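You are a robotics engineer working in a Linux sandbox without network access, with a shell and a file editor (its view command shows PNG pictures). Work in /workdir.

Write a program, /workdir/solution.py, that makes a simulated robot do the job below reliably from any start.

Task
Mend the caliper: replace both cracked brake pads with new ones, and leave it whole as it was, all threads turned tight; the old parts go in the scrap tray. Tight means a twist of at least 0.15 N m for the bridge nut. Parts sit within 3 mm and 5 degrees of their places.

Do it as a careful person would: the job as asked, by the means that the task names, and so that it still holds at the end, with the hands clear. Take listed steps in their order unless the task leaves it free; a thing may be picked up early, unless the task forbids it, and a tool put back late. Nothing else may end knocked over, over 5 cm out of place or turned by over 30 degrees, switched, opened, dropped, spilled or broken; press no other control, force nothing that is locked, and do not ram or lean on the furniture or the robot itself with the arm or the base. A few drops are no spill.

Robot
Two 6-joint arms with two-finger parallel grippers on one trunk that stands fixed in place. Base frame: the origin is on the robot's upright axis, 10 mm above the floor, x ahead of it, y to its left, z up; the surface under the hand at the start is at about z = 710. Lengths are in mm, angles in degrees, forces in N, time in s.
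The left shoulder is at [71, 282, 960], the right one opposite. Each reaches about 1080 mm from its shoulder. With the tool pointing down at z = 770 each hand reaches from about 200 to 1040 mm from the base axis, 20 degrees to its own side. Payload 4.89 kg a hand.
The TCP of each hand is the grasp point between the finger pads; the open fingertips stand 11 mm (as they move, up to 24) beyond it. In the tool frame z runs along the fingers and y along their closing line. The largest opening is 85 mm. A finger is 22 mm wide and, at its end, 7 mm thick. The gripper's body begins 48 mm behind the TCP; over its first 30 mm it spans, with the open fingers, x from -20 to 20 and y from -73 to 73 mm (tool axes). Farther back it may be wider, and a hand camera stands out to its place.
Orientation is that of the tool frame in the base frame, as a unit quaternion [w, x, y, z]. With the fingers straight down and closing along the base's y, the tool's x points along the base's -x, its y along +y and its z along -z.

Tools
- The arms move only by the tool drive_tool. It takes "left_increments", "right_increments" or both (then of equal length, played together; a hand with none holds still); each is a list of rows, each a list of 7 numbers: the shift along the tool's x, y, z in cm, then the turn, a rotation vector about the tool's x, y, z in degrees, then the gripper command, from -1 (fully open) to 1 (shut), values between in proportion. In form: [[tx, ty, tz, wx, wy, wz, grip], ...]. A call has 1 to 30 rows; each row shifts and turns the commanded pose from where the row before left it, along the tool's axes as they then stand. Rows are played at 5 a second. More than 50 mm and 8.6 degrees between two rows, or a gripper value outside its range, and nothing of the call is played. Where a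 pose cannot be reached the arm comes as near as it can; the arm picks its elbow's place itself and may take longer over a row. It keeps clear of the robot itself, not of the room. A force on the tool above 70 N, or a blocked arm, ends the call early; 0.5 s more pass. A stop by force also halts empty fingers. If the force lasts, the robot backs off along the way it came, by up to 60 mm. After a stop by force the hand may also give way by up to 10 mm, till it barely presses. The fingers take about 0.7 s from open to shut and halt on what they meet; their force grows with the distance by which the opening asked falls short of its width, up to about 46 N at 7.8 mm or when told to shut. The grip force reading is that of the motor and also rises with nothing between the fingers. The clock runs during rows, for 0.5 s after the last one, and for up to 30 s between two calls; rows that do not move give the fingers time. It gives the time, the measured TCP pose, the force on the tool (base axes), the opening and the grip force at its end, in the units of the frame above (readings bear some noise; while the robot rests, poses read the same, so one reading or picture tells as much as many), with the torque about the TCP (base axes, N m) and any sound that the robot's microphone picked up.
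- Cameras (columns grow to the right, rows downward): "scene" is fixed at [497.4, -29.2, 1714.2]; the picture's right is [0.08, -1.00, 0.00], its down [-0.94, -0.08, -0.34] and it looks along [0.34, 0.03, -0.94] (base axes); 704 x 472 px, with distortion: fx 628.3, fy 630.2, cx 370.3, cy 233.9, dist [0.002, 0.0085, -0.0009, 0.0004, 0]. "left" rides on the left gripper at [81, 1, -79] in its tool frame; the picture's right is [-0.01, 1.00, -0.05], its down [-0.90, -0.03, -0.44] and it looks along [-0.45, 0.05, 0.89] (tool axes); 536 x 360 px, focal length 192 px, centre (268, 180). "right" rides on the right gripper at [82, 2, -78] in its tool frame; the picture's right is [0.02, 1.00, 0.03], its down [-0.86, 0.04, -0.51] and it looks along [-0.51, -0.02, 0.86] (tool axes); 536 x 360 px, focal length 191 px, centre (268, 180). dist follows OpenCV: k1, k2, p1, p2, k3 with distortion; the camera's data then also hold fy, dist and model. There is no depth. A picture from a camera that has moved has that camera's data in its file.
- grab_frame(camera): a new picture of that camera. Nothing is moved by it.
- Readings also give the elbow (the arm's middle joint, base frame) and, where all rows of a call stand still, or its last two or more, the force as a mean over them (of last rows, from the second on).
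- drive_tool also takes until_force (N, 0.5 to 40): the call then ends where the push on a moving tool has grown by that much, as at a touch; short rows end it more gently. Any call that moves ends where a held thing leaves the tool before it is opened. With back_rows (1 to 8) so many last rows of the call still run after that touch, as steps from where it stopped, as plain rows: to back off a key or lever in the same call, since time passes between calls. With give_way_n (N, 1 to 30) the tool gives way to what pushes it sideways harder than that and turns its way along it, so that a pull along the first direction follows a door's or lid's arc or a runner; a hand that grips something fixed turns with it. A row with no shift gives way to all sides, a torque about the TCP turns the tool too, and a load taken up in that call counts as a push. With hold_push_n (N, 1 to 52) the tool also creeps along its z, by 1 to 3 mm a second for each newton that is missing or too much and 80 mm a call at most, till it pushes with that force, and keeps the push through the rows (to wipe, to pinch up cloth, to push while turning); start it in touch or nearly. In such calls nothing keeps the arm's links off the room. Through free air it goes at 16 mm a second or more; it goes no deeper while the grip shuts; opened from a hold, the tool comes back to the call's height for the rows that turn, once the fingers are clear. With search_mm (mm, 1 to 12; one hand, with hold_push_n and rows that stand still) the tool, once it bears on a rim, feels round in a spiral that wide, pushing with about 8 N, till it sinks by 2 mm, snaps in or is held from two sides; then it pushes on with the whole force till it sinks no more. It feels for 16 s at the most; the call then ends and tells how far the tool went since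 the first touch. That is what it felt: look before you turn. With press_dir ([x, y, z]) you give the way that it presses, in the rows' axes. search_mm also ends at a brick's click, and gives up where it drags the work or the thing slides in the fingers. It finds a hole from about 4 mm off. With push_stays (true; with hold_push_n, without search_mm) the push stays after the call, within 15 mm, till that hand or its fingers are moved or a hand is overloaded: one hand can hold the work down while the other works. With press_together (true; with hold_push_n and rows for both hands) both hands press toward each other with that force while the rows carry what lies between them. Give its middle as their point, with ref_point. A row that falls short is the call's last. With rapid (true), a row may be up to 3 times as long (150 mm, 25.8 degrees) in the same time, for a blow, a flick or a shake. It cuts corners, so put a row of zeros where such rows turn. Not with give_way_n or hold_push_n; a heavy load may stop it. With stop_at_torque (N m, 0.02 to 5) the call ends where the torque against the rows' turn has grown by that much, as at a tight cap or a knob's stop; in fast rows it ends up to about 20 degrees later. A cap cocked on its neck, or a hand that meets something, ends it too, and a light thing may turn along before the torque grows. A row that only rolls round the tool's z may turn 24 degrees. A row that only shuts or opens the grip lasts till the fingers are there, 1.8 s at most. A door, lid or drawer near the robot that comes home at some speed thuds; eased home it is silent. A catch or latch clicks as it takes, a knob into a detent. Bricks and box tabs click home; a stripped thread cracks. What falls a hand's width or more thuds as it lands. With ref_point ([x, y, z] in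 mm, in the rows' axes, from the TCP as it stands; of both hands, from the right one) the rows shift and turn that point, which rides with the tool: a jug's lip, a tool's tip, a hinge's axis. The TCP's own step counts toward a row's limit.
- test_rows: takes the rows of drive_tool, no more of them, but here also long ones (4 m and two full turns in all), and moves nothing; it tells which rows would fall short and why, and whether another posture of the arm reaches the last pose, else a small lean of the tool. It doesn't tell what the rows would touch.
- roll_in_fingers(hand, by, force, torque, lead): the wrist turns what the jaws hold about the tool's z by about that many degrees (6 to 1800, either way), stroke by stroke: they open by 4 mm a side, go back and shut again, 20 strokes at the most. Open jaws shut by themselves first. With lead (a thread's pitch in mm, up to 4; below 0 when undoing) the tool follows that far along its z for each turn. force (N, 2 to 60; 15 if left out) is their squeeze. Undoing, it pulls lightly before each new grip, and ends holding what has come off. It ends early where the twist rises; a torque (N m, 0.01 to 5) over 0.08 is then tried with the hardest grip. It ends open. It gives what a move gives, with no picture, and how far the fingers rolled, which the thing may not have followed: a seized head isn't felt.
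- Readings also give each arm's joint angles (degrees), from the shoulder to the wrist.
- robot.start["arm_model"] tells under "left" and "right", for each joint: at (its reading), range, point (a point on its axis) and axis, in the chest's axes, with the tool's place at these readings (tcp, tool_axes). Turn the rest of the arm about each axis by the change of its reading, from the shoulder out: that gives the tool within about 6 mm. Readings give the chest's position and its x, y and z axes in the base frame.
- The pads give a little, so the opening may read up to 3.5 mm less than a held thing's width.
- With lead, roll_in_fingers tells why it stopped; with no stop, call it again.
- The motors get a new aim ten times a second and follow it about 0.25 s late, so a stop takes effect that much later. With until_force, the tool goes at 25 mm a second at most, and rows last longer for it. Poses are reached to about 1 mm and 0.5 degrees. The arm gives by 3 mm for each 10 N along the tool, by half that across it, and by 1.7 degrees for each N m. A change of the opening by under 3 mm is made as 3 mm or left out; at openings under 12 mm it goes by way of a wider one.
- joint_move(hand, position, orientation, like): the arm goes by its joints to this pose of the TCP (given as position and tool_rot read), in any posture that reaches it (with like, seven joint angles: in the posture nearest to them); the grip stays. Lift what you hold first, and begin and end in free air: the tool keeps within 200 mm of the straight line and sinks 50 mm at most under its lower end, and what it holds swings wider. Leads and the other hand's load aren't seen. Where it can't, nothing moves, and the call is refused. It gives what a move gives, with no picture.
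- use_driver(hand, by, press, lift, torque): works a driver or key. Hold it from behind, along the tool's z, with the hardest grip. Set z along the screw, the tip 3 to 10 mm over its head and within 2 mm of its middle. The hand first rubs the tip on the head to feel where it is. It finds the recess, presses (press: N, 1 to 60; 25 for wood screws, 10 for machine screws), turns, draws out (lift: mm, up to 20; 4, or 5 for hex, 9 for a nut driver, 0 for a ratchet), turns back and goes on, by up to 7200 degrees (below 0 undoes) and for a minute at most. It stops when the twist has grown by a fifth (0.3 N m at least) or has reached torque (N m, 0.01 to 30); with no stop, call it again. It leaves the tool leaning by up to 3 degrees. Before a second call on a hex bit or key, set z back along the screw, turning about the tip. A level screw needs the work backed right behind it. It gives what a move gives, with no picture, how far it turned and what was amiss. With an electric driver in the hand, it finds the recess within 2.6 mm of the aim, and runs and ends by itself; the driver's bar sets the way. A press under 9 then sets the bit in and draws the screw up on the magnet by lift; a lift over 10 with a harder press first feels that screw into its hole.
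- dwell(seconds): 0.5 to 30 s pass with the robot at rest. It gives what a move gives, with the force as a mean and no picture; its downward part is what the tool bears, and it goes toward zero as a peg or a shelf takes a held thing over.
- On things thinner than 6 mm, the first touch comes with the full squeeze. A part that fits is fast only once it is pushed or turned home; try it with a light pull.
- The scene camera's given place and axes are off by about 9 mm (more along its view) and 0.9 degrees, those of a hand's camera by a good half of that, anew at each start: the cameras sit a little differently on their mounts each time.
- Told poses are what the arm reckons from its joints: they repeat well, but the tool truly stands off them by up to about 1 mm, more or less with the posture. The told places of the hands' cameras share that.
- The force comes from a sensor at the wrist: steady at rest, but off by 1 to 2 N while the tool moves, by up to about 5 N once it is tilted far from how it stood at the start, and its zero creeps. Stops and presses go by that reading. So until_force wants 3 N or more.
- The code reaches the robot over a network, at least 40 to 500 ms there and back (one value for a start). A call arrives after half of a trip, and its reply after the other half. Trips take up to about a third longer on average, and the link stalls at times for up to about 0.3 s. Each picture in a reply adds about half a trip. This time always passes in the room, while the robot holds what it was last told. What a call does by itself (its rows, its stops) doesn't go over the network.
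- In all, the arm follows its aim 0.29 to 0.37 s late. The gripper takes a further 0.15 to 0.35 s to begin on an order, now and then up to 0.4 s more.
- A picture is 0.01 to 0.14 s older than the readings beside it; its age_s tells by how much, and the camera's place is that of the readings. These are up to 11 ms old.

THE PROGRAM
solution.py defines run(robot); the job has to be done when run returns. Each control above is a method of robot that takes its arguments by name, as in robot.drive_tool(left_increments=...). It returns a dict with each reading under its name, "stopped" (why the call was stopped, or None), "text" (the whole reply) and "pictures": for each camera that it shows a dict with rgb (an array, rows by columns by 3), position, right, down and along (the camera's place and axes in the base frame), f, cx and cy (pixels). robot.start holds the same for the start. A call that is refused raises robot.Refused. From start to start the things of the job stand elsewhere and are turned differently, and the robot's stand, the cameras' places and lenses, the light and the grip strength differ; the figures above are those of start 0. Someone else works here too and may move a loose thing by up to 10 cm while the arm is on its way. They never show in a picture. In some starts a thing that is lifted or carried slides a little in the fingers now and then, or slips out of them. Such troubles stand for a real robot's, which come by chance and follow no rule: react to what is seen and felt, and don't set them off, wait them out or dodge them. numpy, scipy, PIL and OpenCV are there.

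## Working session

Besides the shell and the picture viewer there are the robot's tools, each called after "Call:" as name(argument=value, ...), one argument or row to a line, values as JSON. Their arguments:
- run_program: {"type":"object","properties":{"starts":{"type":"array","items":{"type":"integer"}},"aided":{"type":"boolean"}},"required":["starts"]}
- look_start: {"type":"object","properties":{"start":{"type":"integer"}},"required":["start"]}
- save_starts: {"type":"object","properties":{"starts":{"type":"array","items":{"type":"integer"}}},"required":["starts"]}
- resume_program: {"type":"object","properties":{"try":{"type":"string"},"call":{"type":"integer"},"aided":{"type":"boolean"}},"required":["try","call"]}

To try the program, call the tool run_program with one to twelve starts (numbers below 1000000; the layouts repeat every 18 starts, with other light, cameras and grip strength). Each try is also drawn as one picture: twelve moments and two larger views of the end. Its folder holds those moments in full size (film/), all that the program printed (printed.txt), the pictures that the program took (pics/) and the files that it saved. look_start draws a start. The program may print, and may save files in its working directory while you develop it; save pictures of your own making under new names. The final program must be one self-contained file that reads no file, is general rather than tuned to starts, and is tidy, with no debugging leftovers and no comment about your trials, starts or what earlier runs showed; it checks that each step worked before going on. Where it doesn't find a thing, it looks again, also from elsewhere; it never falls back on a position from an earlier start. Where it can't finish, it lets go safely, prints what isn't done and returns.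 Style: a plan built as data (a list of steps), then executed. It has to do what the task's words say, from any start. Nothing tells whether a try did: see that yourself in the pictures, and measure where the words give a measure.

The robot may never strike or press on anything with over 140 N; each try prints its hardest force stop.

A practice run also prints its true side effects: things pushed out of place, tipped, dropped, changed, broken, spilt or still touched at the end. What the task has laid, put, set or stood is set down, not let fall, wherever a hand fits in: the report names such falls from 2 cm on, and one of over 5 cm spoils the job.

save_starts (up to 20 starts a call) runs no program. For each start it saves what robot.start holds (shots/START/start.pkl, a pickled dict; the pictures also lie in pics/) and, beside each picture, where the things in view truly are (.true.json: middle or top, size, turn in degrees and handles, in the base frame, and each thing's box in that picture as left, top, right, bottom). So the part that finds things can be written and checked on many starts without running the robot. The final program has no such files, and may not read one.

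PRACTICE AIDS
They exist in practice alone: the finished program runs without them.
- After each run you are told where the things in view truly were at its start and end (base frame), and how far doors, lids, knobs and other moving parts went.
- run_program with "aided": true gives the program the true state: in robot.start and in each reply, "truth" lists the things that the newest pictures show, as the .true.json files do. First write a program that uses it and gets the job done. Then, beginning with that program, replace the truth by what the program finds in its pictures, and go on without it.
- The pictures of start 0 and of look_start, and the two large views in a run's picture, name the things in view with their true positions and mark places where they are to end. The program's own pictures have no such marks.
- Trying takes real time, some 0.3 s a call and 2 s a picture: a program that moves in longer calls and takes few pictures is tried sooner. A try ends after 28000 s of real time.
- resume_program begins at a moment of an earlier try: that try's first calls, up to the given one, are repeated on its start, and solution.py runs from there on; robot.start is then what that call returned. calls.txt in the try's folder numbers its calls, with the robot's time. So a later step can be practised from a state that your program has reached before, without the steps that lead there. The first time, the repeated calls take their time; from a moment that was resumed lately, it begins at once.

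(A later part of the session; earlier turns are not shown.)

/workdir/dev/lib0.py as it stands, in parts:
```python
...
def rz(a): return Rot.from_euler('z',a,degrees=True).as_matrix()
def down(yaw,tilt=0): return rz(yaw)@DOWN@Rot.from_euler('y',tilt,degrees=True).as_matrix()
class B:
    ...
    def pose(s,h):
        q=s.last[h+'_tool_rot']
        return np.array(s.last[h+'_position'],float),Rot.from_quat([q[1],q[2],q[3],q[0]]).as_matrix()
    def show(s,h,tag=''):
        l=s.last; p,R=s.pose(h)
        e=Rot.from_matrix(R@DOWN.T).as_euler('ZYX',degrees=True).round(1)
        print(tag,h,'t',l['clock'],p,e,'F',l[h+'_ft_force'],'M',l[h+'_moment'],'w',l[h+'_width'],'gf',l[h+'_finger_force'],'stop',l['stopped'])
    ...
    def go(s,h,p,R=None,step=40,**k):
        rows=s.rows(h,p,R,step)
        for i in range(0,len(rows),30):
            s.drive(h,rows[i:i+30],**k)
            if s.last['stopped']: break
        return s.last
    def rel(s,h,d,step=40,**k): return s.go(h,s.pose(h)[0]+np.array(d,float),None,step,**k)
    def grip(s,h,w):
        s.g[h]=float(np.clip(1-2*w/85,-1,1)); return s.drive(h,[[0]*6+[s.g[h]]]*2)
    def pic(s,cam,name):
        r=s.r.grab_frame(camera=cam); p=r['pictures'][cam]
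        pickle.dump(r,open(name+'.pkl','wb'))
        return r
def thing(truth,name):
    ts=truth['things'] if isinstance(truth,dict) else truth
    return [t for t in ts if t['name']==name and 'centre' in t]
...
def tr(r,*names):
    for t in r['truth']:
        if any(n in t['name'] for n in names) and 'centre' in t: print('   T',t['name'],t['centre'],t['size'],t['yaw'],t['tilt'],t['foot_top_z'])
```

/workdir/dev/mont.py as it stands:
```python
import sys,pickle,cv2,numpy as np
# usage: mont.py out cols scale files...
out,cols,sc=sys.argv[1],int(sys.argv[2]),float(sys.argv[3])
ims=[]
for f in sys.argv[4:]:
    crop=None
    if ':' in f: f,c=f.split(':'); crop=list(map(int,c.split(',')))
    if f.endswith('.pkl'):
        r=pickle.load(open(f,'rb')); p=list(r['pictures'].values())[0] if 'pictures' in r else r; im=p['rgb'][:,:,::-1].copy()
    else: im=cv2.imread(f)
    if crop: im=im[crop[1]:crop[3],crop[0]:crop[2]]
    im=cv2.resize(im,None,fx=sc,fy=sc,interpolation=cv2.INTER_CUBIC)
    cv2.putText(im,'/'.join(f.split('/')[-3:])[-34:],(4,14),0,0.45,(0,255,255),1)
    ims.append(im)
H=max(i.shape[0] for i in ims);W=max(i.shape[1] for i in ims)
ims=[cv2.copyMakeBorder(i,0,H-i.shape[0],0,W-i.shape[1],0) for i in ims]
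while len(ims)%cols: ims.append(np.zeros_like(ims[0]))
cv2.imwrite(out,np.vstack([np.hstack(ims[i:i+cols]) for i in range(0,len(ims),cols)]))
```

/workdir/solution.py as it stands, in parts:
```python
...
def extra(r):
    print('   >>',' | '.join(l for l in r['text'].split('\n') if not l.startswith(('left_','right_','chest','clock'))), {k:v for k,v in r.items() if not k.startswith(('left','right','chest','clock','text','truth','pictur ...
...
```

Call:
resume_program(
  try="005_start0",
  call=71,
  aided=true,
)

```text
start 0: the program ran to its end; ended at 573 s after 67 calls; force stops 0; side effects: none; picture: runs/007_start0/film.png
truly, at the start (base frame, mm): new brake pad middle [869.0, 220.0, 750.0], turned -74.0 degrees; new brake pad middle [840.0, 320.0, 750.0], turned -74.0 degrees; pad spring middle [823.0, 26.0, 781.0], turned -85.0 degrees; caliper bridge middle [823.0, 26.0, 790.0], turned -85.0 degrees; bridge nut middle [818.0, 89.0, 793.0], turned -85.0 degrees; bridge nut middle [829.0, -37.0, 793.0], turned -85.0 degrees; cracked brake pad middle [842.0, 28.0, 761.0], turned -85.0 degrees; cracked brake pad middle [805.0, 25.0, 761.0], turned 95.0 degrees; scrap tray top [749.0, -273.0, 714.0], turned -109.0 degrees; pad rack middle [854.0, 270.0, 721.0], turned -74.0 degrees; scrap tray middle [749.0, -273.0, 727.0], turned -109.0 degrees; socket wrench middle [913.0, -163.0, 770.0], turned -39.0 degrees; brake caliper middle [823.0, 26.0, 756.0], turned -85.0 degrees
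truly, at the end (base frame, mm): new brake pad middle [869.0, 220.0, 750.0], turned -74.0 degrees; new brake pad middle [840.0, 320.0, 750.0], turned -74.0 degrees; pad spring middle [698.0, -35.0, 721.0], turned -85.0 degrees; caliper bridge middle [700.0, 251.0, 723.0], turned -85.0 degrees; bridge nut middle [679.0, 100.0, 715.0], turned 95.0 degrees; bridge nut middle [680.0, 40.0, 715.0], turned 95.0 degrees; cracked brake pad middle [725.0, 450.0, 745.0], turned -90.0 degrees; cracked brake pad middle [805.0, 449.0, 745.0], turned 90.0 degrees; scrap tray top [749.0, -273.0, 714.0], turned -109.0 degrees; brake caliper middle [823.0, 26.0, 756.0], turned -85.0 degrees; socket wrench middle [913.0, -163.0, 770.0], turned -39.0 degrees; wrench stand middle [913.0, -163.0, 722.0], turned -39.0 degrees; scrap tray middle [749.0, -273.0, 727.0], turned -109.0 degrees; leaflet middle [1108.0, 130.0, 837.0], turned -95.0 degrees; pad rack middle [854.0, 270.0, 721.0], turned -74.0 degrees
None
 left t 507.7 [848.1  29.2 803.9] [-85.2   0.   -0.2] F [0.7, -0.2, 0.3] M [-0.02, 0.06, 0.04] w 4.8 gf 43.0 stop None
 left t 510.8 [848.3  29.1 824.1] [-85.2   0.   -0.2] F [0.5, 0.2, -2.2] M [-0.04, 0.09, 0.01] w 4.8 gf 43.2 stop None
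   >> left joints allow a turn about the tool's z of: [100.0, -240.0] {}
 left t 513.4 [848.3  29.2 893.8] [-85.2   0.   -0.2] F [0.4, 0.3, -2.1] M [-0.06, 0.05, 0.01] w 4.8 gf 43.7 stop None
   T cracked brake pad [843.0, 28.0, 852.0] [84.0, 16.0, 69.0] -85.0 0 [817.0, 886.0]
   T cracked brake pad [805.0, 25.0, 761.0] [84.0, 16.0, 69.0] 95.0 0 [727.0, 796.0]
 left t 516.8 [727.9 449.  893.4] [-89.6   0.1   0.2] F [0.6, 0.6, -1.8] M [-0.05, 0.06, 0.02] w 4.8 gf 43.0 stop None
touch left t 522.9 [730.9 450.5 787.1] [-89.6   0.1   0.2] F [0.6, 0.8, -1.9] M [-0.11, 0.09, 0.03] w 4.8 gf 43.4 stop stopped in row 17 (left hand): the force on the tool changed by as much as was asked; the commanded pose now lies on the row's line, as far along as the tool got
   T cracked brake pad [725.0, 450.0, 745.0] [84.0, 16.0, 69.0] -90.0 0 [710.0, 779.0]
   T cracked brake pad [805.0, 25.0, 761.0] [84.0, 16.0, 69.0] 95.0 0 [727.0, 796.0]
 left t 531.4 [797.8  24.4 859.9] [-85.1  -0.2   0.1] F [0.4, 0.9, -0.1] M [-0.13, 0.08, 0.02] w 20.1 gf 0.0 stop None
 left t 534.5 [799.5  23.6 804.3] [-85.1   0.3   0. ] F [0.6, 1.0, 0.1] M [-0.14, 0.09, 0.03] w 20.1 gf 0.1 stop None
 left t 536.4 [799.6  23.6 804.2] [-85.1   0.2   0. ] F [0.1, 1.0, 0.1] M [-0.17, 0.05, 0.03] w 4.8 gf 43.3 stop None
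 left t 539.5 [799.   23.7 824. ] [-85.1   0.2  -0.2] F [0.5, 1.0, -2.3] M [-0.13, 0.09, 0.02] w 4.8 gf 43.0 stop None
   >> left joints allow a turn about the tool's z of: [110.0, -240.0] {}
 left t 542.2 [799.1  23.2 894. ] [-85.1   0.2  -0.1] F [0.5, 0.9, -2.2] M [-0.13, 0.08, 0.0] w 4.8 gf 43.7 stop None
   T cracked brake pad [805.0, 24.0, 852.0] [84.0, 16.0, 69.0] 95.0 0 [817.0, 886.0]
 left t 545.5 [800.7 450.2 893.4] [-90.    0.2   0.1] F [1.1, 0.4, -1.9] M [-0.06, 0.16, 0.05] w 4.8 gf 43.1 stop None
touch left t 551.8 [799.5 448.8 787.5] [-90.    0.2   0.1] F [0.5, 0.7, 0.3] M [-0.05, 0.03, 0.05] w 4.8 gf 43.0 stop stopped in row 16 (left hand): the force on the tool changed by as much as was asked; the commanded pose now lies on the row's line, as far along as the tool got
   T cracked brake pad [725.0, 450.0, 745.0] [84.0, 16.0, 69.0] -90.0 0 [710.0, 779.0]
   T cracked brake pad [805.0, 449.0, 745.0] [84.0, 16.0, 69.0] 90.0 0 [710.0, 779.0]
```

```bash
cd /workdir; R=runs/007_start0; head -14 $R/printed.txt | cut -c1-170; python3 dev/mont.py dev/a.png 3 1.7 $R/{a2,a4,a5,b0,c20,c41,d0,d1,d3}.pkl:100,0,440,320
```

```text
 left t 474.7 [8.259e+02 3.000e-01 8.288e+02] [-84.9   0.1  -0.2] F [0.7, 0.9, -0.1] M [-0.11, 0.09, 0.02] w 52.4 gf 0.0 stop None
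 left t 477.0 [8.257e+02 4.000e-01 8.011e+02] [-84.8   0.1  -0.2] F [0.9, 0.3, 0.1] M [-0.04, 0.14, 0.03] w 52.4 gf 0.1 stop None
 left t 478.9 [8.256e+02 4.000e-01 8.016e+02] [-84.8   0.1   0.2] F [0.6, 0.7, -0.3] M [-0.09, 0.1, 0.02] w 39.3 gf 17.1 stop None
 left t 483.1 [8.257e+02 4.000e-01 8.312e+02] [-84.8   0.1   0.2] F [0.6, 0.5, -0.8] M [-0.09, 0.08, 0.0] w 39.3 gf 16.5 stop None
   >> left joints allow a turn about the tool's z of: [110.0, -240.0] {}
 left t 484.8 [8.258e+02 2.000e-01 8.612e+02] [-84.8   0.1   0.2] F [0.4, 0.5, -1.0] M [-0.09, 0.05, 0.04] w 39.3 gf 16.6 stop None
   T pad spring [823.0, 26.0, 841.0] [149.0, 39.0, 11.0] -85.0 0 [835.0, 846.0]
touch left t 491.7 [700.4 -60.5 739.5] [-85.2  -0.1  -0.1] F [0.4, 0.4, 0.8] M [-0.16, 0.03, 0.04] w 39.3 gf 16.9 stop stopped in row 11 (left hand): the force on the too
   T pad spring [698.0, -35.0, 721.0] [149.0, 39.0, 11.0] -85.0 4 [710.0, 732.0]
 left t 503.3 [848.   27.9 859.8] [-84.7  -0.1  -0.1] F [0.8, 0.1, -0.1] M [-0.02, 0.11, 0.01] w 19.6 gf 0.1 stop None
 left t 505.6 [847.7  28.9 804. ] [-85.2   0.   -0.2] F [0.6, 0.5, 0.4] M [-0.06, 0.08, 0.04] w 19.6 gf 0.1 stop None
 left t 507.7 [848.1  29.2 803.9] [-85.2   0.   -0.2] F [0.7, -0.2, 0.3] M [-0.02, 0.06, 0.04] w 4.8 gf 43.0 stop None
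 left t 510.8 [848.3  29.1 824.1] [-85.2   0.   -0.2] F [0.5, 0.2, -2.2] M [-0.04, 0.09, 0.01] w 4.8 gf 43.2 stop None
   >> left joints allow a turn about the tool's z of: [100.0, -240.0] {}
```

View /workdir/dev/a.png

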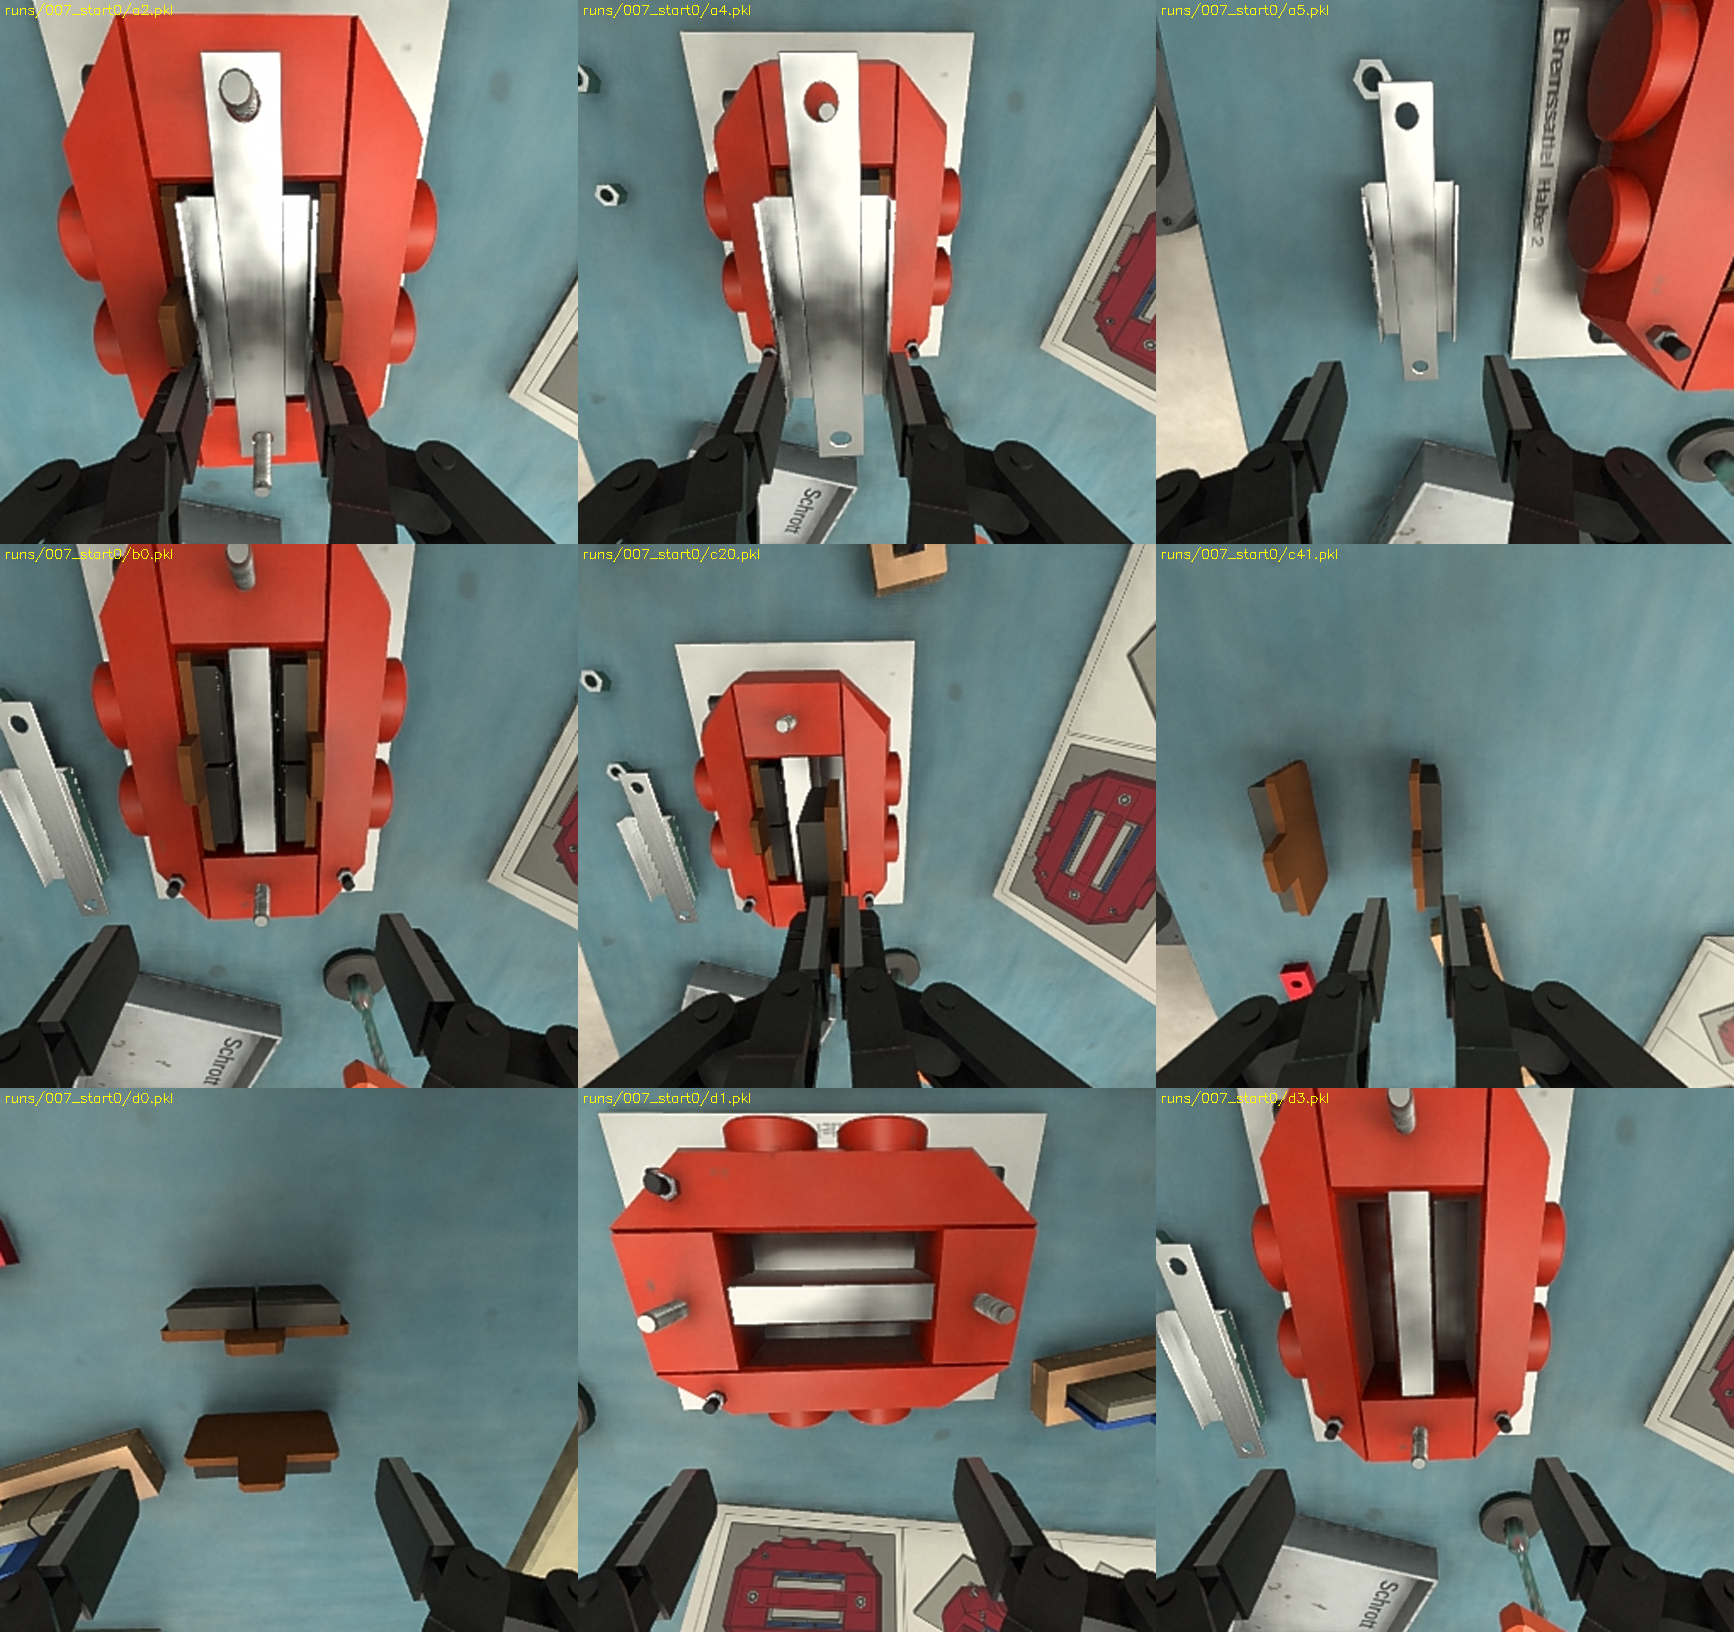

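```bash
cd /workdir && tail -1 runs/007_start0/calls.txt; sed -i 's/^DOWN=/np.set_printoptions(suppress=True,precision=2,linewidth=200)\nDOWN=/; s/,.stop.,l\[.stopped.\])/,"stop",str(l["stopped"])[:90])/' dev/lib0.py; cat dev/lib0.py > solution.py; cat >> solution.py <<'E'
def run(robot):
    b=B(robot)
    h='left'
    C=np.array([823.4,26.2,0]); u=rz(5)@[1,0,0]; v=rz(5)@[0,1,0]
    Z=np.array([0,0,1.])
    def fine(p,R):
        b.go(h,p,R)
        for i in range(2):
            b.go(h,p,R); b.show(h,'  fine%d %s'%(i,b.pose(h)[0]-p))
    b.rel(h,[0,0,50]); b.grip(h,20)
    for k,(sg,t) in enumerate(((1,[874.2,221.4,0]),(-1,[845.2,321.6,0]))):
        t=np.array(t)
        y=-74 if sg>0 else 106
        b.go(h,t+850*Z,down(y)); b.pic(h,'a0%d'%k)
        b.go(h,t+793*Z,down(y),step=10); b.show(h); b.grip(h,0); b.show(h)
        b.rel(h,[0,0,100],step=10); b.show(h)
        fine(C+sg*24.5*u+865*Z,down(-85)); r=b.pic(h,'a1%d'%k); tr(r,'new')
        b.rel(h,[0,0,-66],step=2.5,until_force=5); b.show(h,'touch');r=b.pic(h,'a2%d'%k); tr(r,'new')
        b.grip(h,20); b.rel(h,[0,0,70],step=20); r=b.pic(h,'a3%d'%k); tr(r,'new')
    b.grip(h,52)
    b.go(h,[700.4,-60.5,860],down(-85)); b.go(h,[700.4,-60.5,737],step=20); b.grip(h,36); b.rel(h,[0,0,20]); b.rel(h,[-20,-40,0]); b.rel(h,[0,0,-25],step=1,until_force=4); b.grip(h,52)
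    b.rel(h,[0,0,40]); r=b.pic(h,'b0'); tr(r,'spring'); t=thing(r['truth'],'pad spring')[0]
    y=t['yaw']; c=np.array(t['centre'])*[1,1,0]+26*(rz(y)@[1,0,0])
    b.go(h,c+736*Z,down(y),step=8); b.grip(h,36); b.show(h); b.rel(h,[0,0,120])
    fine(C-26*v+835*Z,down(-85)); r=b.pic(h,'b1'); tr(r,'spring')
    b.rel(h,[0,0,-40],step=1.5,until_force=4); b.show(h,'touch');r=b.pic(h,'b2'); tr(r,'spring')
    b.grip(h,52); b.rel(h,[0,0,70],step=20); r=b.pic(h,'b3'); tr(r,'spring')
    b.grip(h,26)
    b.go(h,[700,250,865],down(95)); b.go(h,[700,250.5,750],step=15); b.grip(h,0); b.show(h); b.rel(h,[0,0,120])
    fine(C+850*Z,down(95)); r=b.pic(h,'c1'); tr(r,'caliper bridge')
    b.rel(h,[0,0,-40],step=1.5,until_force=4); b.show(h,'touch');r=b.pic(h,'c2'); tr(r,'caliper bridge')
    b.grip(h,26); b.rel(h,[0,0,70],step=20); r=b.pic(h,'c3'); tr(r,'caliper bridge')
    b.go(h,[679.5,100,865],down(5)); b.go(h,[679.5,100,736],step=15); b.grip(h,0); b.show(h); b.rel(h,[0,0,120])
    fine(C+63.2*v+835*Z,down(5)); r=b.pic(h,'d1'); tr(r,'nut')
    b.rel(h,[0,0,-20],step=1,until_force=4); b.show(h,'touch');r=b.pic(h,'d2'); tr(r,'nut')
E
```

```text
138 573.1 s grab_frame
```

Call:
resume_program(
  try="007_start0",
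  call=138,
  aided=true,
)

```text
start 0: the program ran to its end; ended at 705 s after 76 calls; force stops 0; side effects: caliper spring on the floor; caliper nut0 is still touched; picture: runs/008_start0/film.png
truly, at the start (base frame, mm): new brake pad middle [869.0, 220.0, 750.0], turned -74.0 degrees; new brake pad middle [840.0, 320.0, 750.0], turned -74.0 degrees; pad spring middle [823.0, 26.0, 781.0], turned -85.0 degrees; caliper bridge middle [823.0, 26.0, 790.0], turned -85.0 degrees; bridge nut middle [818.0, 89.0, 793.0], turned -85.0 degrees; bridge nut middle [829.0, -37.0, 793.0], turned -85.0 degrees; cracked brake pad middle [842.0, 28.0, 761.0], turned -85.0 degrees; cracked brake pad middle [805.0, 25.0, 761.0], turned 95.0 degrees; scrap tray top [749.0, -273.0, 714.0], turned -109.0 degrees; pad rack middle [854.0, 270.0, 721.0], turned -74.0 degrees; scrap tray middle [749.0, -273.0, 727.0], turned -109.0 degrees; socket wrench middle [913.0, -163.0, 770.0], turned -39.0 degrees; brake caliper middle [823.0, 26.0, 756.0], turned -85.0 degrees
truly, at the end (base frame, mm): new brake pad middle [817.0, 25.0, 793.0], turned 110.0 degrees; pad spring middle [410.0, 79.0, -4.0], turned 38.0 degrees; caliper bridge middle [663.0, 341.0, 723.0], turned -85.0 degrees; bridge nut middle [818.0, 89.0, 800.0], turned 95.0 degrees; bridge nut middle [680.0, 39.0, 715.0], turned 95.0 degrees; cracked brake pad middle [805.0, 449.0, 745.0], turned 90.0 degrees; scrap tray top [749.0, -273.0, 714.0], turned -109.0 degrees; brake caliper middle [823.0, 26.0, 756.0], turned -85.0 degrees; pad rack middle [854.0, 270.0, 721.0], turned -74.0 degrees; socket wrench middle [913.0, -163.0, 770.0], turned -39.0 degrees; leaflet middle [1108.0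, 130.0, 837.0], turned -95.0 degrees; wrench stand middle [913.0, -163.0, 722.0], turned -39.0 degrees; scrap tray middle [749.0, -273.0, 727.0], turned -109.0 degrees
   2.1 ] left t 653.6 [825.7   0.1 837.1] [-85.1   0.    0. ] F [-3.3, -0.6, 7.8] M [-0.05, -0.07, 0.01] w 39.3 gf 17.2 stop None
  fine1 [ 0.13 -0.2   1.9 ] left t 654.6 [825.8   0.1 836.9] [-85.1  -0.    0.2] F [-4.2, -2.0, 10.0] M [0.03, -0.07, 0.05] w 39.3 gf 18.0 stop None
   T pad spring [823.0, 27.0, 817.0] [149.0, 39.0, 11.0] -85.0 1 [810.0, 823.0]
touch left t 656.3 [826.5   0.5 836. ] [-85.1   0.1  -0.1] F [-1.1, 0.6, 1.1] M [-0.07, -0.05, 0.05] w 39.3 gf 17.2 stop stopped in row 3 (left hand): the force on the tool changed by as much as was asked; the c
   T pad spring [824.0, 27.0, 817.0] [149.0, 39.0, 11.0] -85.0 2 [809.0, 824.0]
   T pad spring [410.0, 79.0, -4.0] [149.0, 39.0, 11.0] 38.0 0 [-10.0, 1.0]
 left t 671.8 [700.1 250.1 750.3] [94.9 -0.2 -0.4] F [0.2, 0.7, 0.2] M [-0.08, 0.04, 0.04] w 0.0 gf 32.7 stop None
  fine0 [-0.4  0.2 -0.5] left t 678.2 [823.   26.4 849.5] [95.1  0.1  0.4] F [0.6, 0.4, 0.2] M [-0.05, 0.08, 0.03] w 0.0 gf 33.7 stop None
  fine1 [-0.5  0.2 -0.3] left t 679.2 [822.9  26.4 849.7] [95.1  0.  -0.2] F [0.4, 0.5, -0.1] M [-0.07, 0.04, 0.02] w 0.0 gf 33.1 stop None
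   T caliper bridge [663.0, 341.0, 723.0] [153.0, 20.0, 26.0] -85.0 0 [710.0, 736.0]
touch left t 683.6 [823.   25.8 829.6] [95.1  0.  -0.2] F [0.2, 1.0, 0.6] M [-0.11, 0.04, 0.02] w 0.0 gf 33.6 stop stopped in row 17 (left hand): the force on the tool changed by as much as was asked; the 
   T caliper bridge [663.0, 341.0, 723.0] [153.0, 20.0, 26.0] -85.0 0 [710.0, 736.0]
   T caliper bridge [663.0, 341.0, 723.0] [153.0, 20.0, 26.0] -85.0 0 [710.0, 736.0]
 left t 695.4 [679.4 100.2 736.2] [ 4.9  0.  -0.1] F [0.1, 0.8, 0.3] M [-0.14, 0.01, 0.04] w 12.1 gf 45.6 stop None
  fine0 [0.01 0.04 0.2 ] left t 699.6 [817.9  89.2 835.2] [ 4.9 -0.1  0.1] F [0.1, 0.3, 0.0] M [-0.04, 0.02, 0.03] w 12.1 gf 45.6 stop None
  fine1 [-0.09 -0.06 -0.9 ] left t 700.6 [817.8  89.1 834.1] [ 4.9 -0.1  0.1] F [0.3, 0.6, -0.2] M [-0.09, 0.06, 0.04] w 12.1 gf 45.7 stop None
   T bridge nut [818.0, 89.0, 814.0] [12.0, 14.0, 10.0] 95.0 0 [808.0, 819.0]
   T bridge nut [680.0, 39.0, 715.0] [12.0, 14.0, 10.0] 95.0 0 [710.0, 720.0]
touch left t 704.8 [817.8  89.4 820.4] [ 4.9 -0.1  0.1] F [0.2, 1.7, 0.6] M [-0.03, 0.1, 0.06] w 12.1 gf 45.5 stop stopped in row 15 (left hand): the force on the tool changed by as much as was asked; the 
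   T bridge nut [818.0, 89.0, 800.0] [12.0, 14.0, 10.0] 95.0 0 [795.0, 805.0]
   T bridge nut [680.0, 39.0, 715.0] [12.0, 14.0, 10.0] 95.0 0 [710.0, 720.0]
```

```bash
cd /workdir; R=runs/008_start0; head -32 $R/printed.txt | cut -c1-150; python3 dev/mont.py dev/a.png 4 1.5 $R/{a10,a31,b1,b2,c1,c2,d1,d2}.pkl:130,0,410,320
```

```text
 left t 581.2 [874.  221.6 793.3] [-74.2   0.   -0.2] F [0.3, 0.7, 0.2] M [-0.1, 0.04, 0.03] w 20.1 gf 0.0 stop None
 left t 583.1 [873.9 221.6 793.1] [-74.2  -0.1   0.4] F [0.2, 0.9, 0.1] M [-0.14, 0.02, 0.03] w 4.8 gf 42.4 stop None
 left t 585.9 [874.4 221.8 893.2] [-74.2   0.    0. ] F [0.5, 1.0, -2.7] M [-0.13, 0.06, 0.0] w 4.8 gf 43.4 stop None
  fine0 [-0.31 -0.44  0.8 ] left t 588.7 [847.5  27.9 865.8] [-85.1   0.2   0.1] F [0.3, 1.0, -2.2] M [-0.15, 0.06, 0.03] w 4.8 gf 43.3 stop None
  fine1 [ 0.89 -0.44  0.2 ] left t 589.7 [848.7  27.9 865.2] [-85.1   0.2   0.1] F [0.3, 0.8, -2.1] M [-0.13, 0.02, 0.03] w 4.8 gf 43.1 stop None
   T new brake pad [843.0, 28.0, 822.0] [84.0, 16.0, 69.0] -85.0 0 [788.0, 857.0]
   T new brake pad [840.0, 320.0, 750.0] [84.0, 16.0, 69.0] -74.0 0 [716.0, 785.0]
touch left t 596.4 [848.4  28.8 804.6] [-85.1   0.1   0.1] F [0.1, 0.8, 0.3] M [-0.13, 0.04, 0.01] w 4.8 gf 43.6 stop stopped in row 27 (left hand): t
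   T new brake pad [843.0, 28.0, 762.0] [84.0, 16.0, 69.0] -85.0 0 [727.0, 796.0]
   T new brake pad [840.0, 320.0, 750.0] [84.0, 16.0, 69.0] -74.0 0 [716.0, 785.0]
   T new brake pad [843.0, 28.0, 761.0] [84.0, 16.0, 69.0] -85.0 0 [727.0, 796.0]
   T new brake pad [840.0, 320.0, 750.0] [84.0, 16.0, 69.0] -74.0 0 [716.0, 785.0]
 left t 608.5 [845.  321.3 793.8] [106.    0.1  -0.2] F [0.7, 0.4, 0.6] M [-0.04, 0.08, 0.03] w 20.1 gf 0.0 stop None
 left t 610.3 [845.  321.3 793.1] [106.   -0.    0.2] F [1.1, 0.7, -0.1] M [-0.09, 0.04, 0.05] w 4.8 gf 43.3 stop None
 left t 613.1 [845.4 321.5 892.7] [106.   -0.    0.3] F [0.1, 0.7, -2.3] M [-0.1, 0.02, 0.01] w 4.8 gf 43.3 stop None
  fine0 [ 0.71 -0.16  1.6 ] left t 620.2 [799.7  23.9 866.6] [-85.2   0.1   0.7] F [2.3, 1.4, 6.9] M [-0.2, -0.38, 0.04] w 8.8 gf 45.8 stop None
  fine1 [-0.19 -0.16  0.8 ] left t 621.2 [798.8  23.9 865.8] [-84.9  -0.2  -0.1] F [3.2, 1.5, 6.8] M [-0.23, -0.4, 0.04] w 8.8 gf 45.9 stop None
   T new brake pad [842.0, 27.0, 762.0] [84.0, 16.0, 69.0] -85.0 3 [727.0, 797.0]
   T new brake pad [824.0, 28.0, 826.0] [84.0, 16.0, 69.0] 98.0 46 [795.0, 858.0]
touch left t 623.0 [798.8  23.9 866.1] [-85.   -0.4  -0.3] F [1.0, 1.7, 2.2] M [-0.08, -0.14, 0.06] w 8.3 gf 46.1 stop stopped in row 4 (left hand): t
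   T new brake pad [842.0, 27.0, 762.0] [84.0, 16.0, 69.0] -85.0 3 [727.0, 796.0]
   T new brake pad [825.0, 28.0, 826.0] [84.0, 16.0, 69.0] 98.0 47 [795.0, 858.0]
   T new brake pad [843.0, 27.0, 761.0] [84.0, 16.0, 69.0] -85.0 0 [727.0, 796.0]
   T new brake pad [818.0, 28.0, 794.0] [84.0, 16.0, 69.0] 103.0 110 [772.0, 815.0]
   T pad spring [679.0, -75.0, 716.0] [149.0, 39.0, 11.0] -85.0 0 [710.0, 721.0]
 left t 649.4 [ 681.6 -101.6  736.2] [-85.1   0.1  -0.1] F [0.3, 0.2, 1.3] M [0.14, 0.07, 0.05] w 39.3 gf 17.8 stop None
  fine0 [ 0.03 -0.2   2.1 ] left t 653.6 [825.7   0.1 837.1] [-85.1   0.    0. ] F [-3.3, -0.6, 7.8] M [-0.05, -0.07, 0.01] w 39.3 gf 17.2 stop None
  fine1 [ 0.13 -0.2   1.9 ] left t 654.6 [825.8   0.1 836.9] [-85.1  -0.    0.2] F [-4.2, -2.0, 10.0] M [0.03, -0.07, 0.05] w 39.3 gf 18.0 stop None
   T pad spring [823.0, 27.0, 817.0] [149.0, 39.0, 11.0] -85.0 1 [810.0, 823.0]
touch left t 656.3 [826.5   0.5 836. ] [-85.1   0.1  -0.1] F [-1.1, 0.6, 1.1] M [-0.07, -0.05, 0.05] w 39.3 gf 17.2 stop stopped in row 3 (left hand):
   T pad spring [824.0, 27.0, 817.0] [149.0, 39.0, 11.0] -85.0 2 [809.0, 824.0]
   T pad spring [410.0, 79.0, -4.0] [149.0, 39.0, 11.0] 38.0 0 [-10.0, 1.0]
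```

View /workdir/dev/a.png

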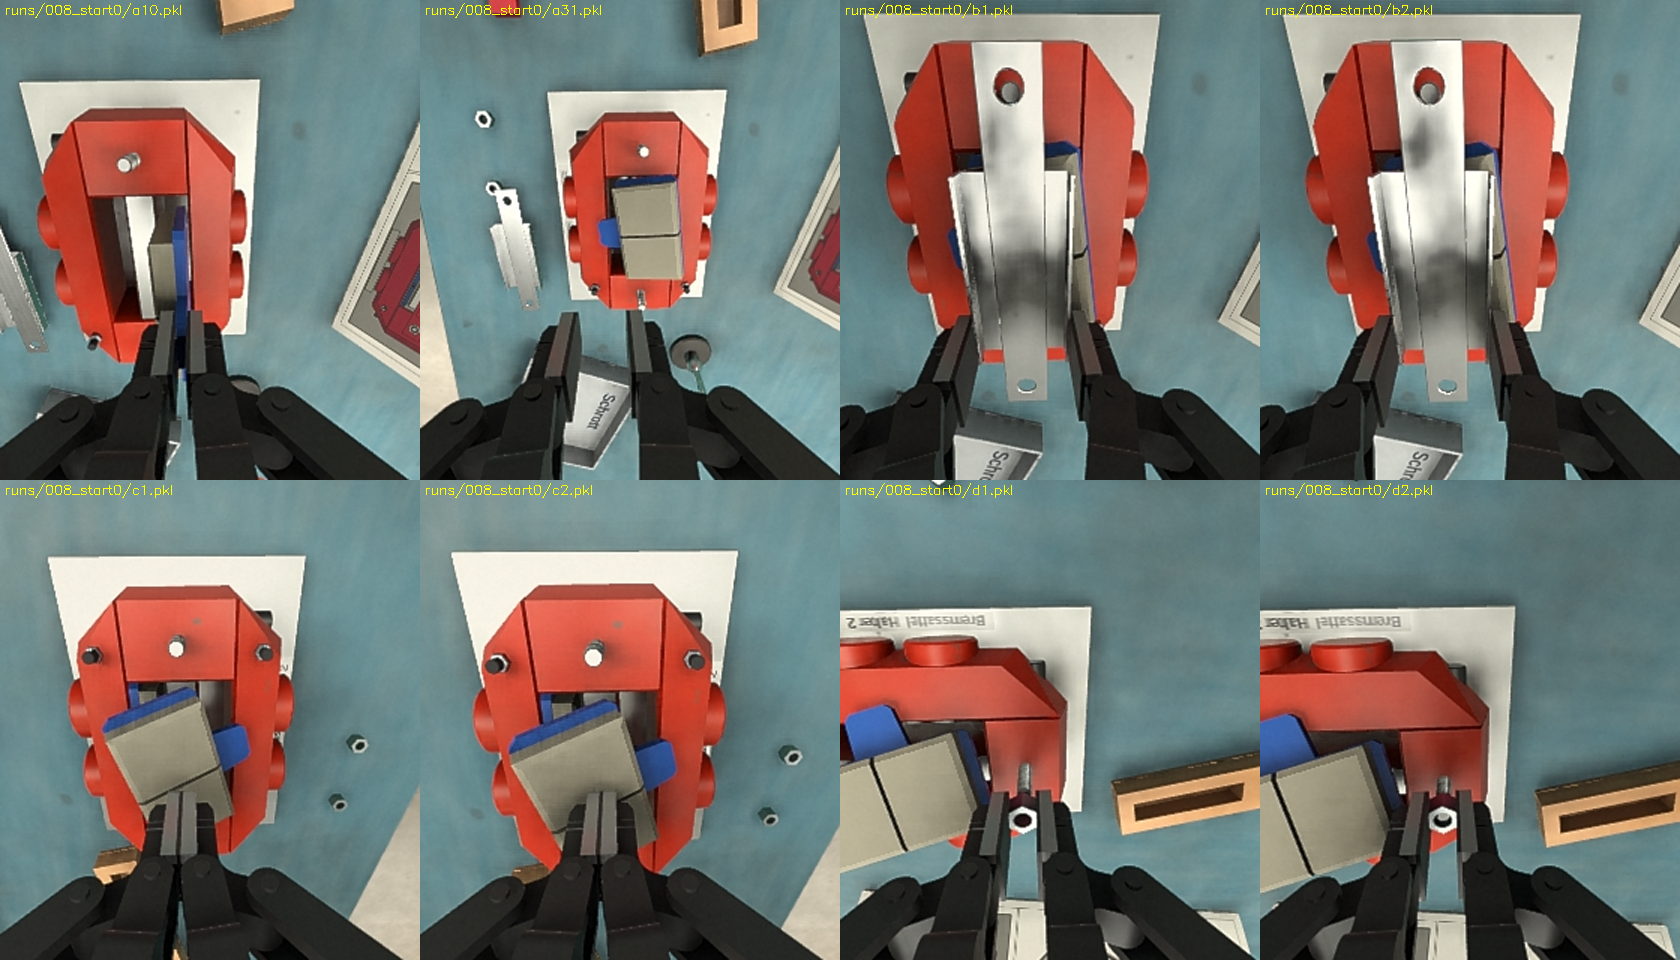

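```bash
cd /workdir && python3 - <<'E'
s=open('solution.py').read()
s=s.replace("        fine(C+sg*24.5*u+865*Z","        b.go(h,C+sg*24.5*u+895*Z,down(-85)); fine(C+sg*24.5*u+865*Z")
s=s.replace("b.go(h,[700,250,865],down(95)); b.go(h,[700,250.5,750],step=15);","""b.go(h,[700,250,865],down(95)); r=b.pic(h,'c0'); tr(r,'caliper bridge'); t=thing(r['truth'],'caliper bridge')[0]['centre']; b.go(h,[t[0],t[1],865]); b.go(h,[t[0],t[1],750],step=15);""")
s+='''    for i in range(5):
        b.last=robot.roll_in_fingers(hand=h,by=1800,force=25,lead=1.25,torque=0.3); b.show(h,'roll'); extra(b.last); r=b.pic(h,'e%d'%i); tr(r,'nut')
        if b.last['stopped']: break
'''
open('solution.py','w').write(s)
E
```

```text
(no output)
```

Call:
resume_program(
  try="007_start0",
  call=138,
  aided=true,
)

```text
start 0: the program ran to its end; ended at 721 s after 82 calls; force stops 0; side effects: the hand isn't clear of caliper bridge; picture: runs/009_start0/film.png
truly, at the start (base frame, mm): new brake pad middle [869.0, 220.0, 750.0], turned -74.0 degrees; new brake pad middle [840.0, 320.0, 750.0], turned -74.0 degrees; pad spring middle [823.0, 26.0, 781.0], turned -85.0 degrees; caliper bridge middle [823.0, 26.0, 790.0], turned -85.0 degrees; bridge nut middle [818.0, 89.0, 793.0], turned -85.0 degrees; bridge nut middle [829.0, -37.0, 793.0], turned -85.0 degrees; cracked brake pad middle [842.0, 28.0, 761.0], turned -85.0 degrees; cracked brake pad middle [805.0, 25.0, 761.0], turned 95.0 degrees; scrap tray top [749.0, -273.0, 714.0], turned -109.0 degrees; pad rack middle [854.0, 270.0, 721.0], turned -74.0 degrees; scrap tray middle [749.0, -273.0, 727.0], turned -109.0 degrees; socket wrench middle [913.0, -163.0, 770.0], turned -39.0 degrees; brake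 caliper middle [823.0, 26.0, 756.0], turned -85.0 degrees
truly, at the end (base frame, mm): new brake pad middle [842.0, 27.0, 761.0], turned -85.0 degrees; new brake pad middle [805.0, 25.0, 761.0], turned 95.0 degrees; pad spring middle [824.0, 26.0, 781.0], turned -85.0 degrees; caliper bridge middle [824.0, 26.0, 790.0], turned -85.0 degrees; bridge nut middle [643.0, 190.0, 715.0], turned 94.0 degrees; bridge nut middle [680.0, 39.0, 715.0], turned 95.0 degrees; cracked brake pad middle [805.0, 449.0, 745.0], turned 90.0 degrees; scrap tray top [749.0, -273.0, 714.0], turned -109.0 degrees; brake caliper middle [823.0, 26.0, 756.0], turned -85.0 degrees; pad rack middle [854.0, 270.0, 721.0], turned -74.0 degrees; socket wrench middle [913.0, -163.0, 770.0], turned -39.0 degrees; leaflet middle [1108.0, 130.0, 837.0], turned -95.0 degrees; wrench stand middle [913.0, -163.0, 722.0], turned -39.0 degrees; scrap tray middle [749.0, -273.0, 727.0], turned -109.0 degrees
he force on the tool changed by as much as was asked; the 
   T pad spring [824.0, 26.0, 781.0] [149.0, 39.0, 11.0] -85.0 0 [775.0, 787.0]
   T pad spring [824.0, 26.0, 781.0] [149.0, 39.0, 11.0] -85.0 0 [775.0, 787.0]
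   T caliper bridge [700.0, 251.0, 723.0] [153.0, 20.0, 26.0] -85.0 0 [710.0, 736.0]
 left t 684.1 [699.9 251.3 749.9] [95.4  0.  -0.3] F [0.5, 0.3, 0.2] M [-0.06, 0.08, 0.04] w 13.3 gf 46.4 stop None
  fine0 [-0.4 -1.  -0.1] left t 690.5 [823.   25.2 849.9] [94.9  0.1  0.2] F [0.3, 0.8, -0.9] M [-0.1, 0.04, 0.02] w 13.3 gf 46.0 stop None
  fine1 [ 0.5  0.2 -0.2] left t 691.5 [823.9  26.4 849.8] [94.9  0.1 -0.2] F [0.3, 0.6, -1.3] M [-0.07, 0.05, 0.0] w 12.8 gf 45.7 stop None
   T caliper bridge [824.0, 26.0, 823.0] [153.0, 20.0, 26.0] -85.0 0 [810.0, 836.0]
touch left t 697.6 [823.6  26.1 816.6] [94.9  0.  -0.2] F [0.6, 0.8, 0.4] M [-0.11, 0.04, 0.07] w 12.8 gf 45.8 stop stopped in row 25 (left hand): the force on the tool changed by as much as was asked; the 
   T caliper bridge [824.0, 26.0, 790.0] [153.0, 20.0, 26.0] -85.0 0 [777.0, 803.0]
   T caliper bridge [824.0, 26.0, 790.0] [153.0, 20.0, 26.0] -85.0 0 [777.0, 803.0]
 left t 709.3 [678.5 100.1 736. ] [ 5.3 -0.1 -0. ] F [0.3, 0.4, 0.4] M [-0.04, 0.06, 0.03] w 0.0 gf 35.6 stop None
  fine0 [-0.19 -0.16 -0.4 ] left t 713.3 [817.7  89.  834.6] [ 4.8 -0.2 -0. ] F [0.3, -0.1, -0.2] M [0.0, 0.08, 0.01] w 0.0 gf 35.6 stop None
  fine1 [0.41 0.14 0.6 ] left t 714.4 [818.3  89.3 835.6] [5.2 0.2 0. ] F [0.2, 0.4, -0.1] M [-0.07, 0.05, 0.03] w 0.0 gf 35.9 stop None
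   T bridge nut [643.0, 190.0, 715.0] [12.0, 14.0, 10.0] 94.0 0 [710.0, 720.0]
   T bridge nut [680.0, 39.0, 715.0] [12.0, 14.0, 10.0] 95.0 0 [710.0, 720.0]
touch left t 718.2 [818.3  89.2 825.6] [5.2 0.2 0. ] F [-0.1, 0.7, 0.9] M [-0.1, 0.0, 0.04] w 0.0 gf 35.6 stop stopped in row 14 (left hand): the force on the tool changed by as much as was asked; the 
   T bridge nut [643.0, 190.0, 715.0] [12.0, 14.0, 10.0] 94.0 0 [710.0, 720.0]
   T bridge nut [680.0, 39.0, 715.0] [12.0, 14.0, 10.0] 95.0 0 [710.0, 720.0]
roll left t 720.8 [818.3  89.2 825.6] [5.2 0.2 0. ] F [-0.1, 0.7, -0.2] M [-0.09, -0.02, 0.03] w 0.0 gf 35.6 stop the jaws are shut, and hold nothing
   >> fingers rolled: 0.0 | strokes: 0 | stopped: the jaws are shut, and hold nothing {'fingers rolled': 0.0, 'strokes': 0}
   T bridge nut [643.0, 190.0, 715.0] [12.0, 14.0, 10.0] 94.0 0 [710.0, 720.0]
   T bridge nut [680.0, 39.0, 715.0] [12.0, 14.0, 10.0] 95.0 0 [710.0, 720.0]
```

```bash
cd /workdir; R=runs/009_start0; sed -n 16,42p $R/printed.txt | cut -c1-150; python3 dev/mont.py dev/a.png 4 1.5 $R/{a11,a31,b1,b2,c1,c2,d1,d2}.pkl:130,0,410,320; grep -n roll $R/calls.txt
```

```text
  fine0 [ 0.21  0.44 -0.4 ] left t 622.1 [799.2  24.5 864.6] [-85.2   0.1  -0.1] F [0.5, 0.7, -1.8] M [-0.11, 0.1, 0.04] w 4.8 gf 43.4 stop None
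  fine1 [ 0.31 -0.56 -0.1 ] left t 623.2 [799.3  23.5 864.9] [-85.2   0.1  -0.1] F [0.4, 0.5, -1.8] M [-0.08, 0.11, 0.02] w 4.8 gf 43.6 stop None
   T new brake pad [842.0, 27.0, 761.0] [84.0, 16.0, 69.0] -85.0 0 [727.0, 796.0]
   T new brake pad [805.0, 25.0, 823.0] [84.0, 16.0, 69.0] 95.0 1 [788.0, 857.0]
touch left t 629.9 [799.2  23.5 803.9] [-85.2   0.1  -0.1] F [0.3, 0.8, -1.7] M [-0.1, 0.04, 0.02] w 4.8 gf 43.6 stop stopped in row 27 (left hand): t
   T new brake pad [842.0, 27.0, 761.0] [84.0, 16.0, 69.0] -85.0 0 [727.0, 796.0]
   T new brake pad [805.0, 25.0, 762.0] [84.0, 16.0, 69.0] 95.0 0 [727.0, 797.0]
   T new brake pad [842.0, 27.0, 761.0] [84.0, 16.0, 69.0] -85.0 0 [727.0, 796.0]
   T new brake pad [805.0, 25.0, 761.0] [84.0, 16.0, 69.0] 95.0 0 [727.0, 796.0]
   T pad spring [678.0, -75.0, 716.0] [149.0, 39.0, 11.0] -85.0 0 [710.0, 721.0]
 left t 655.8 [ 680.7 -101.1  735.7] [-84.8  -0.1  -0.3] F [-0.1, 0.6, 0.9] M [0.1, 0.03, 0.07] w 39.3 gf 16.9 stop None
  fine0 [-0.47 -0.2   0.  ] left t 660.1 [825.2   0.1 835. ] [-84.7   0.   -0.2] F [0.3, 0.7, -0.2] M [-0.1, 0.03, 0.04] w 39.3 gf 16.5 stop None
  fine1 [ 0.33 -0.1  -0.4 ] left t 661.1 [826.    0.2 834.6] [-85.4   0.   -0.2] F [0.2, 0.7, -0.3] M [-0.13, 0.02, 0.03] w 39.3 gf 17.2 stop None
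   T pad spring [824.0, 27.0, 815.0] [149.0, 39.0, 11.0] -85.0 0 [809.0, 820.0]
touch left t 667.2 [826.1  -0.1 801.1] [-85.4  -0.1  -0.1] F [0.3, 1.0, 0.5] M [-0.14, 0.05, 0.03] w 39.3 gf 16.7 stop stopped in row 26 (left hand): 
   T pad spring [824.0, 26.0, 781.0] [149.0, 39.0, 11.0] -85.0 0 [775.0, 787.0]
   T pad spring [824.0, 26.0, 781.0] [149.0, 39.0, 11.0] -85.0 0 [775.0, 787.0]
   T caliper bridge [700.0, 251.0, 723.0] [153.0, 20.0, 26.0] -85.0 0 [710.0, 736.0]
 left t 684.1 [699.9 251.3 749.9] [95.4  0.  -0.3] F [0.5, 0.3, 0.2] M [-0.06, 0.08, 0.04] w 13.3 gf 46.4 stop None
  fine0 [-0.4 -1.  -0.1] left t 690.5 [823.   25.2 849.9] [94.9  0.1  0.2] F [0.3, 0.8, -0.9] M [-0.1, 0.04, 0.02] w 13.3 gf 46.0 stop None
  fine1 [ 0.5  0.2 -0.2] left t 691.5 [823.9  26.4 849.8] [94.9  0.1 -0.2] F [0.3, 0.6, -1.3] M [-0.07, 0.05, 0.0] w 12.8 gf 45.7 stop None
   T caliper bridge [824.0, 26.0, 823.0] [153.0, 20.0, 26.0] -85.0 0 [810.0, 836.0]
touch left t 697.6 [823.6  26.1 816.6] [94.9  0.  -0.2] F [0.6, 0.8, 0.4] M [-0.11, 0.04, 0.07] w 12.8 gf 45.8 stop stopped in row 25 (left hand): the
   T caliper bridge [824.0, 26.0, 790.0] [153.0, 20.0, 26.0] -85.0 0 [777.0, 803.0]
   T caliper bridge [824.0, 26.0, 790.0] [153.0, 20.0, 26.0] -85.0 0 [777.0, 803.0]
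 left t 709.3 [678.5 100.1 736. ] [ 5.3 -0.1 -0. ] F [0.3, 0.4, 0.4] M [-0.04, 0.06, 0.03] w 0.0 gf 35.6 stop None
  fine0 [-0.19 -0.16 -0.4 ] left t 713.3 [817.7  89.  834.6] [ 4.8 -0.2 -0. ] F [0.3, -0.1, -0.2] M [0.0, 0.08, 0.01] w 0.0 gf 35.6 stop None
12:12 56.4 s roll_in_fingers
14:14 127.1 s roll_in_fingers
16:16 192.0 s roll_in_fingers
18:18 210.0 s roll_in_fingers
32:32 298.0 s roll_in_fingers
33:33 360.7 s roll_in_fingers
34:34 406.9 s roll_in_fingers
219:219 720.8 s roll_in_fingers
```

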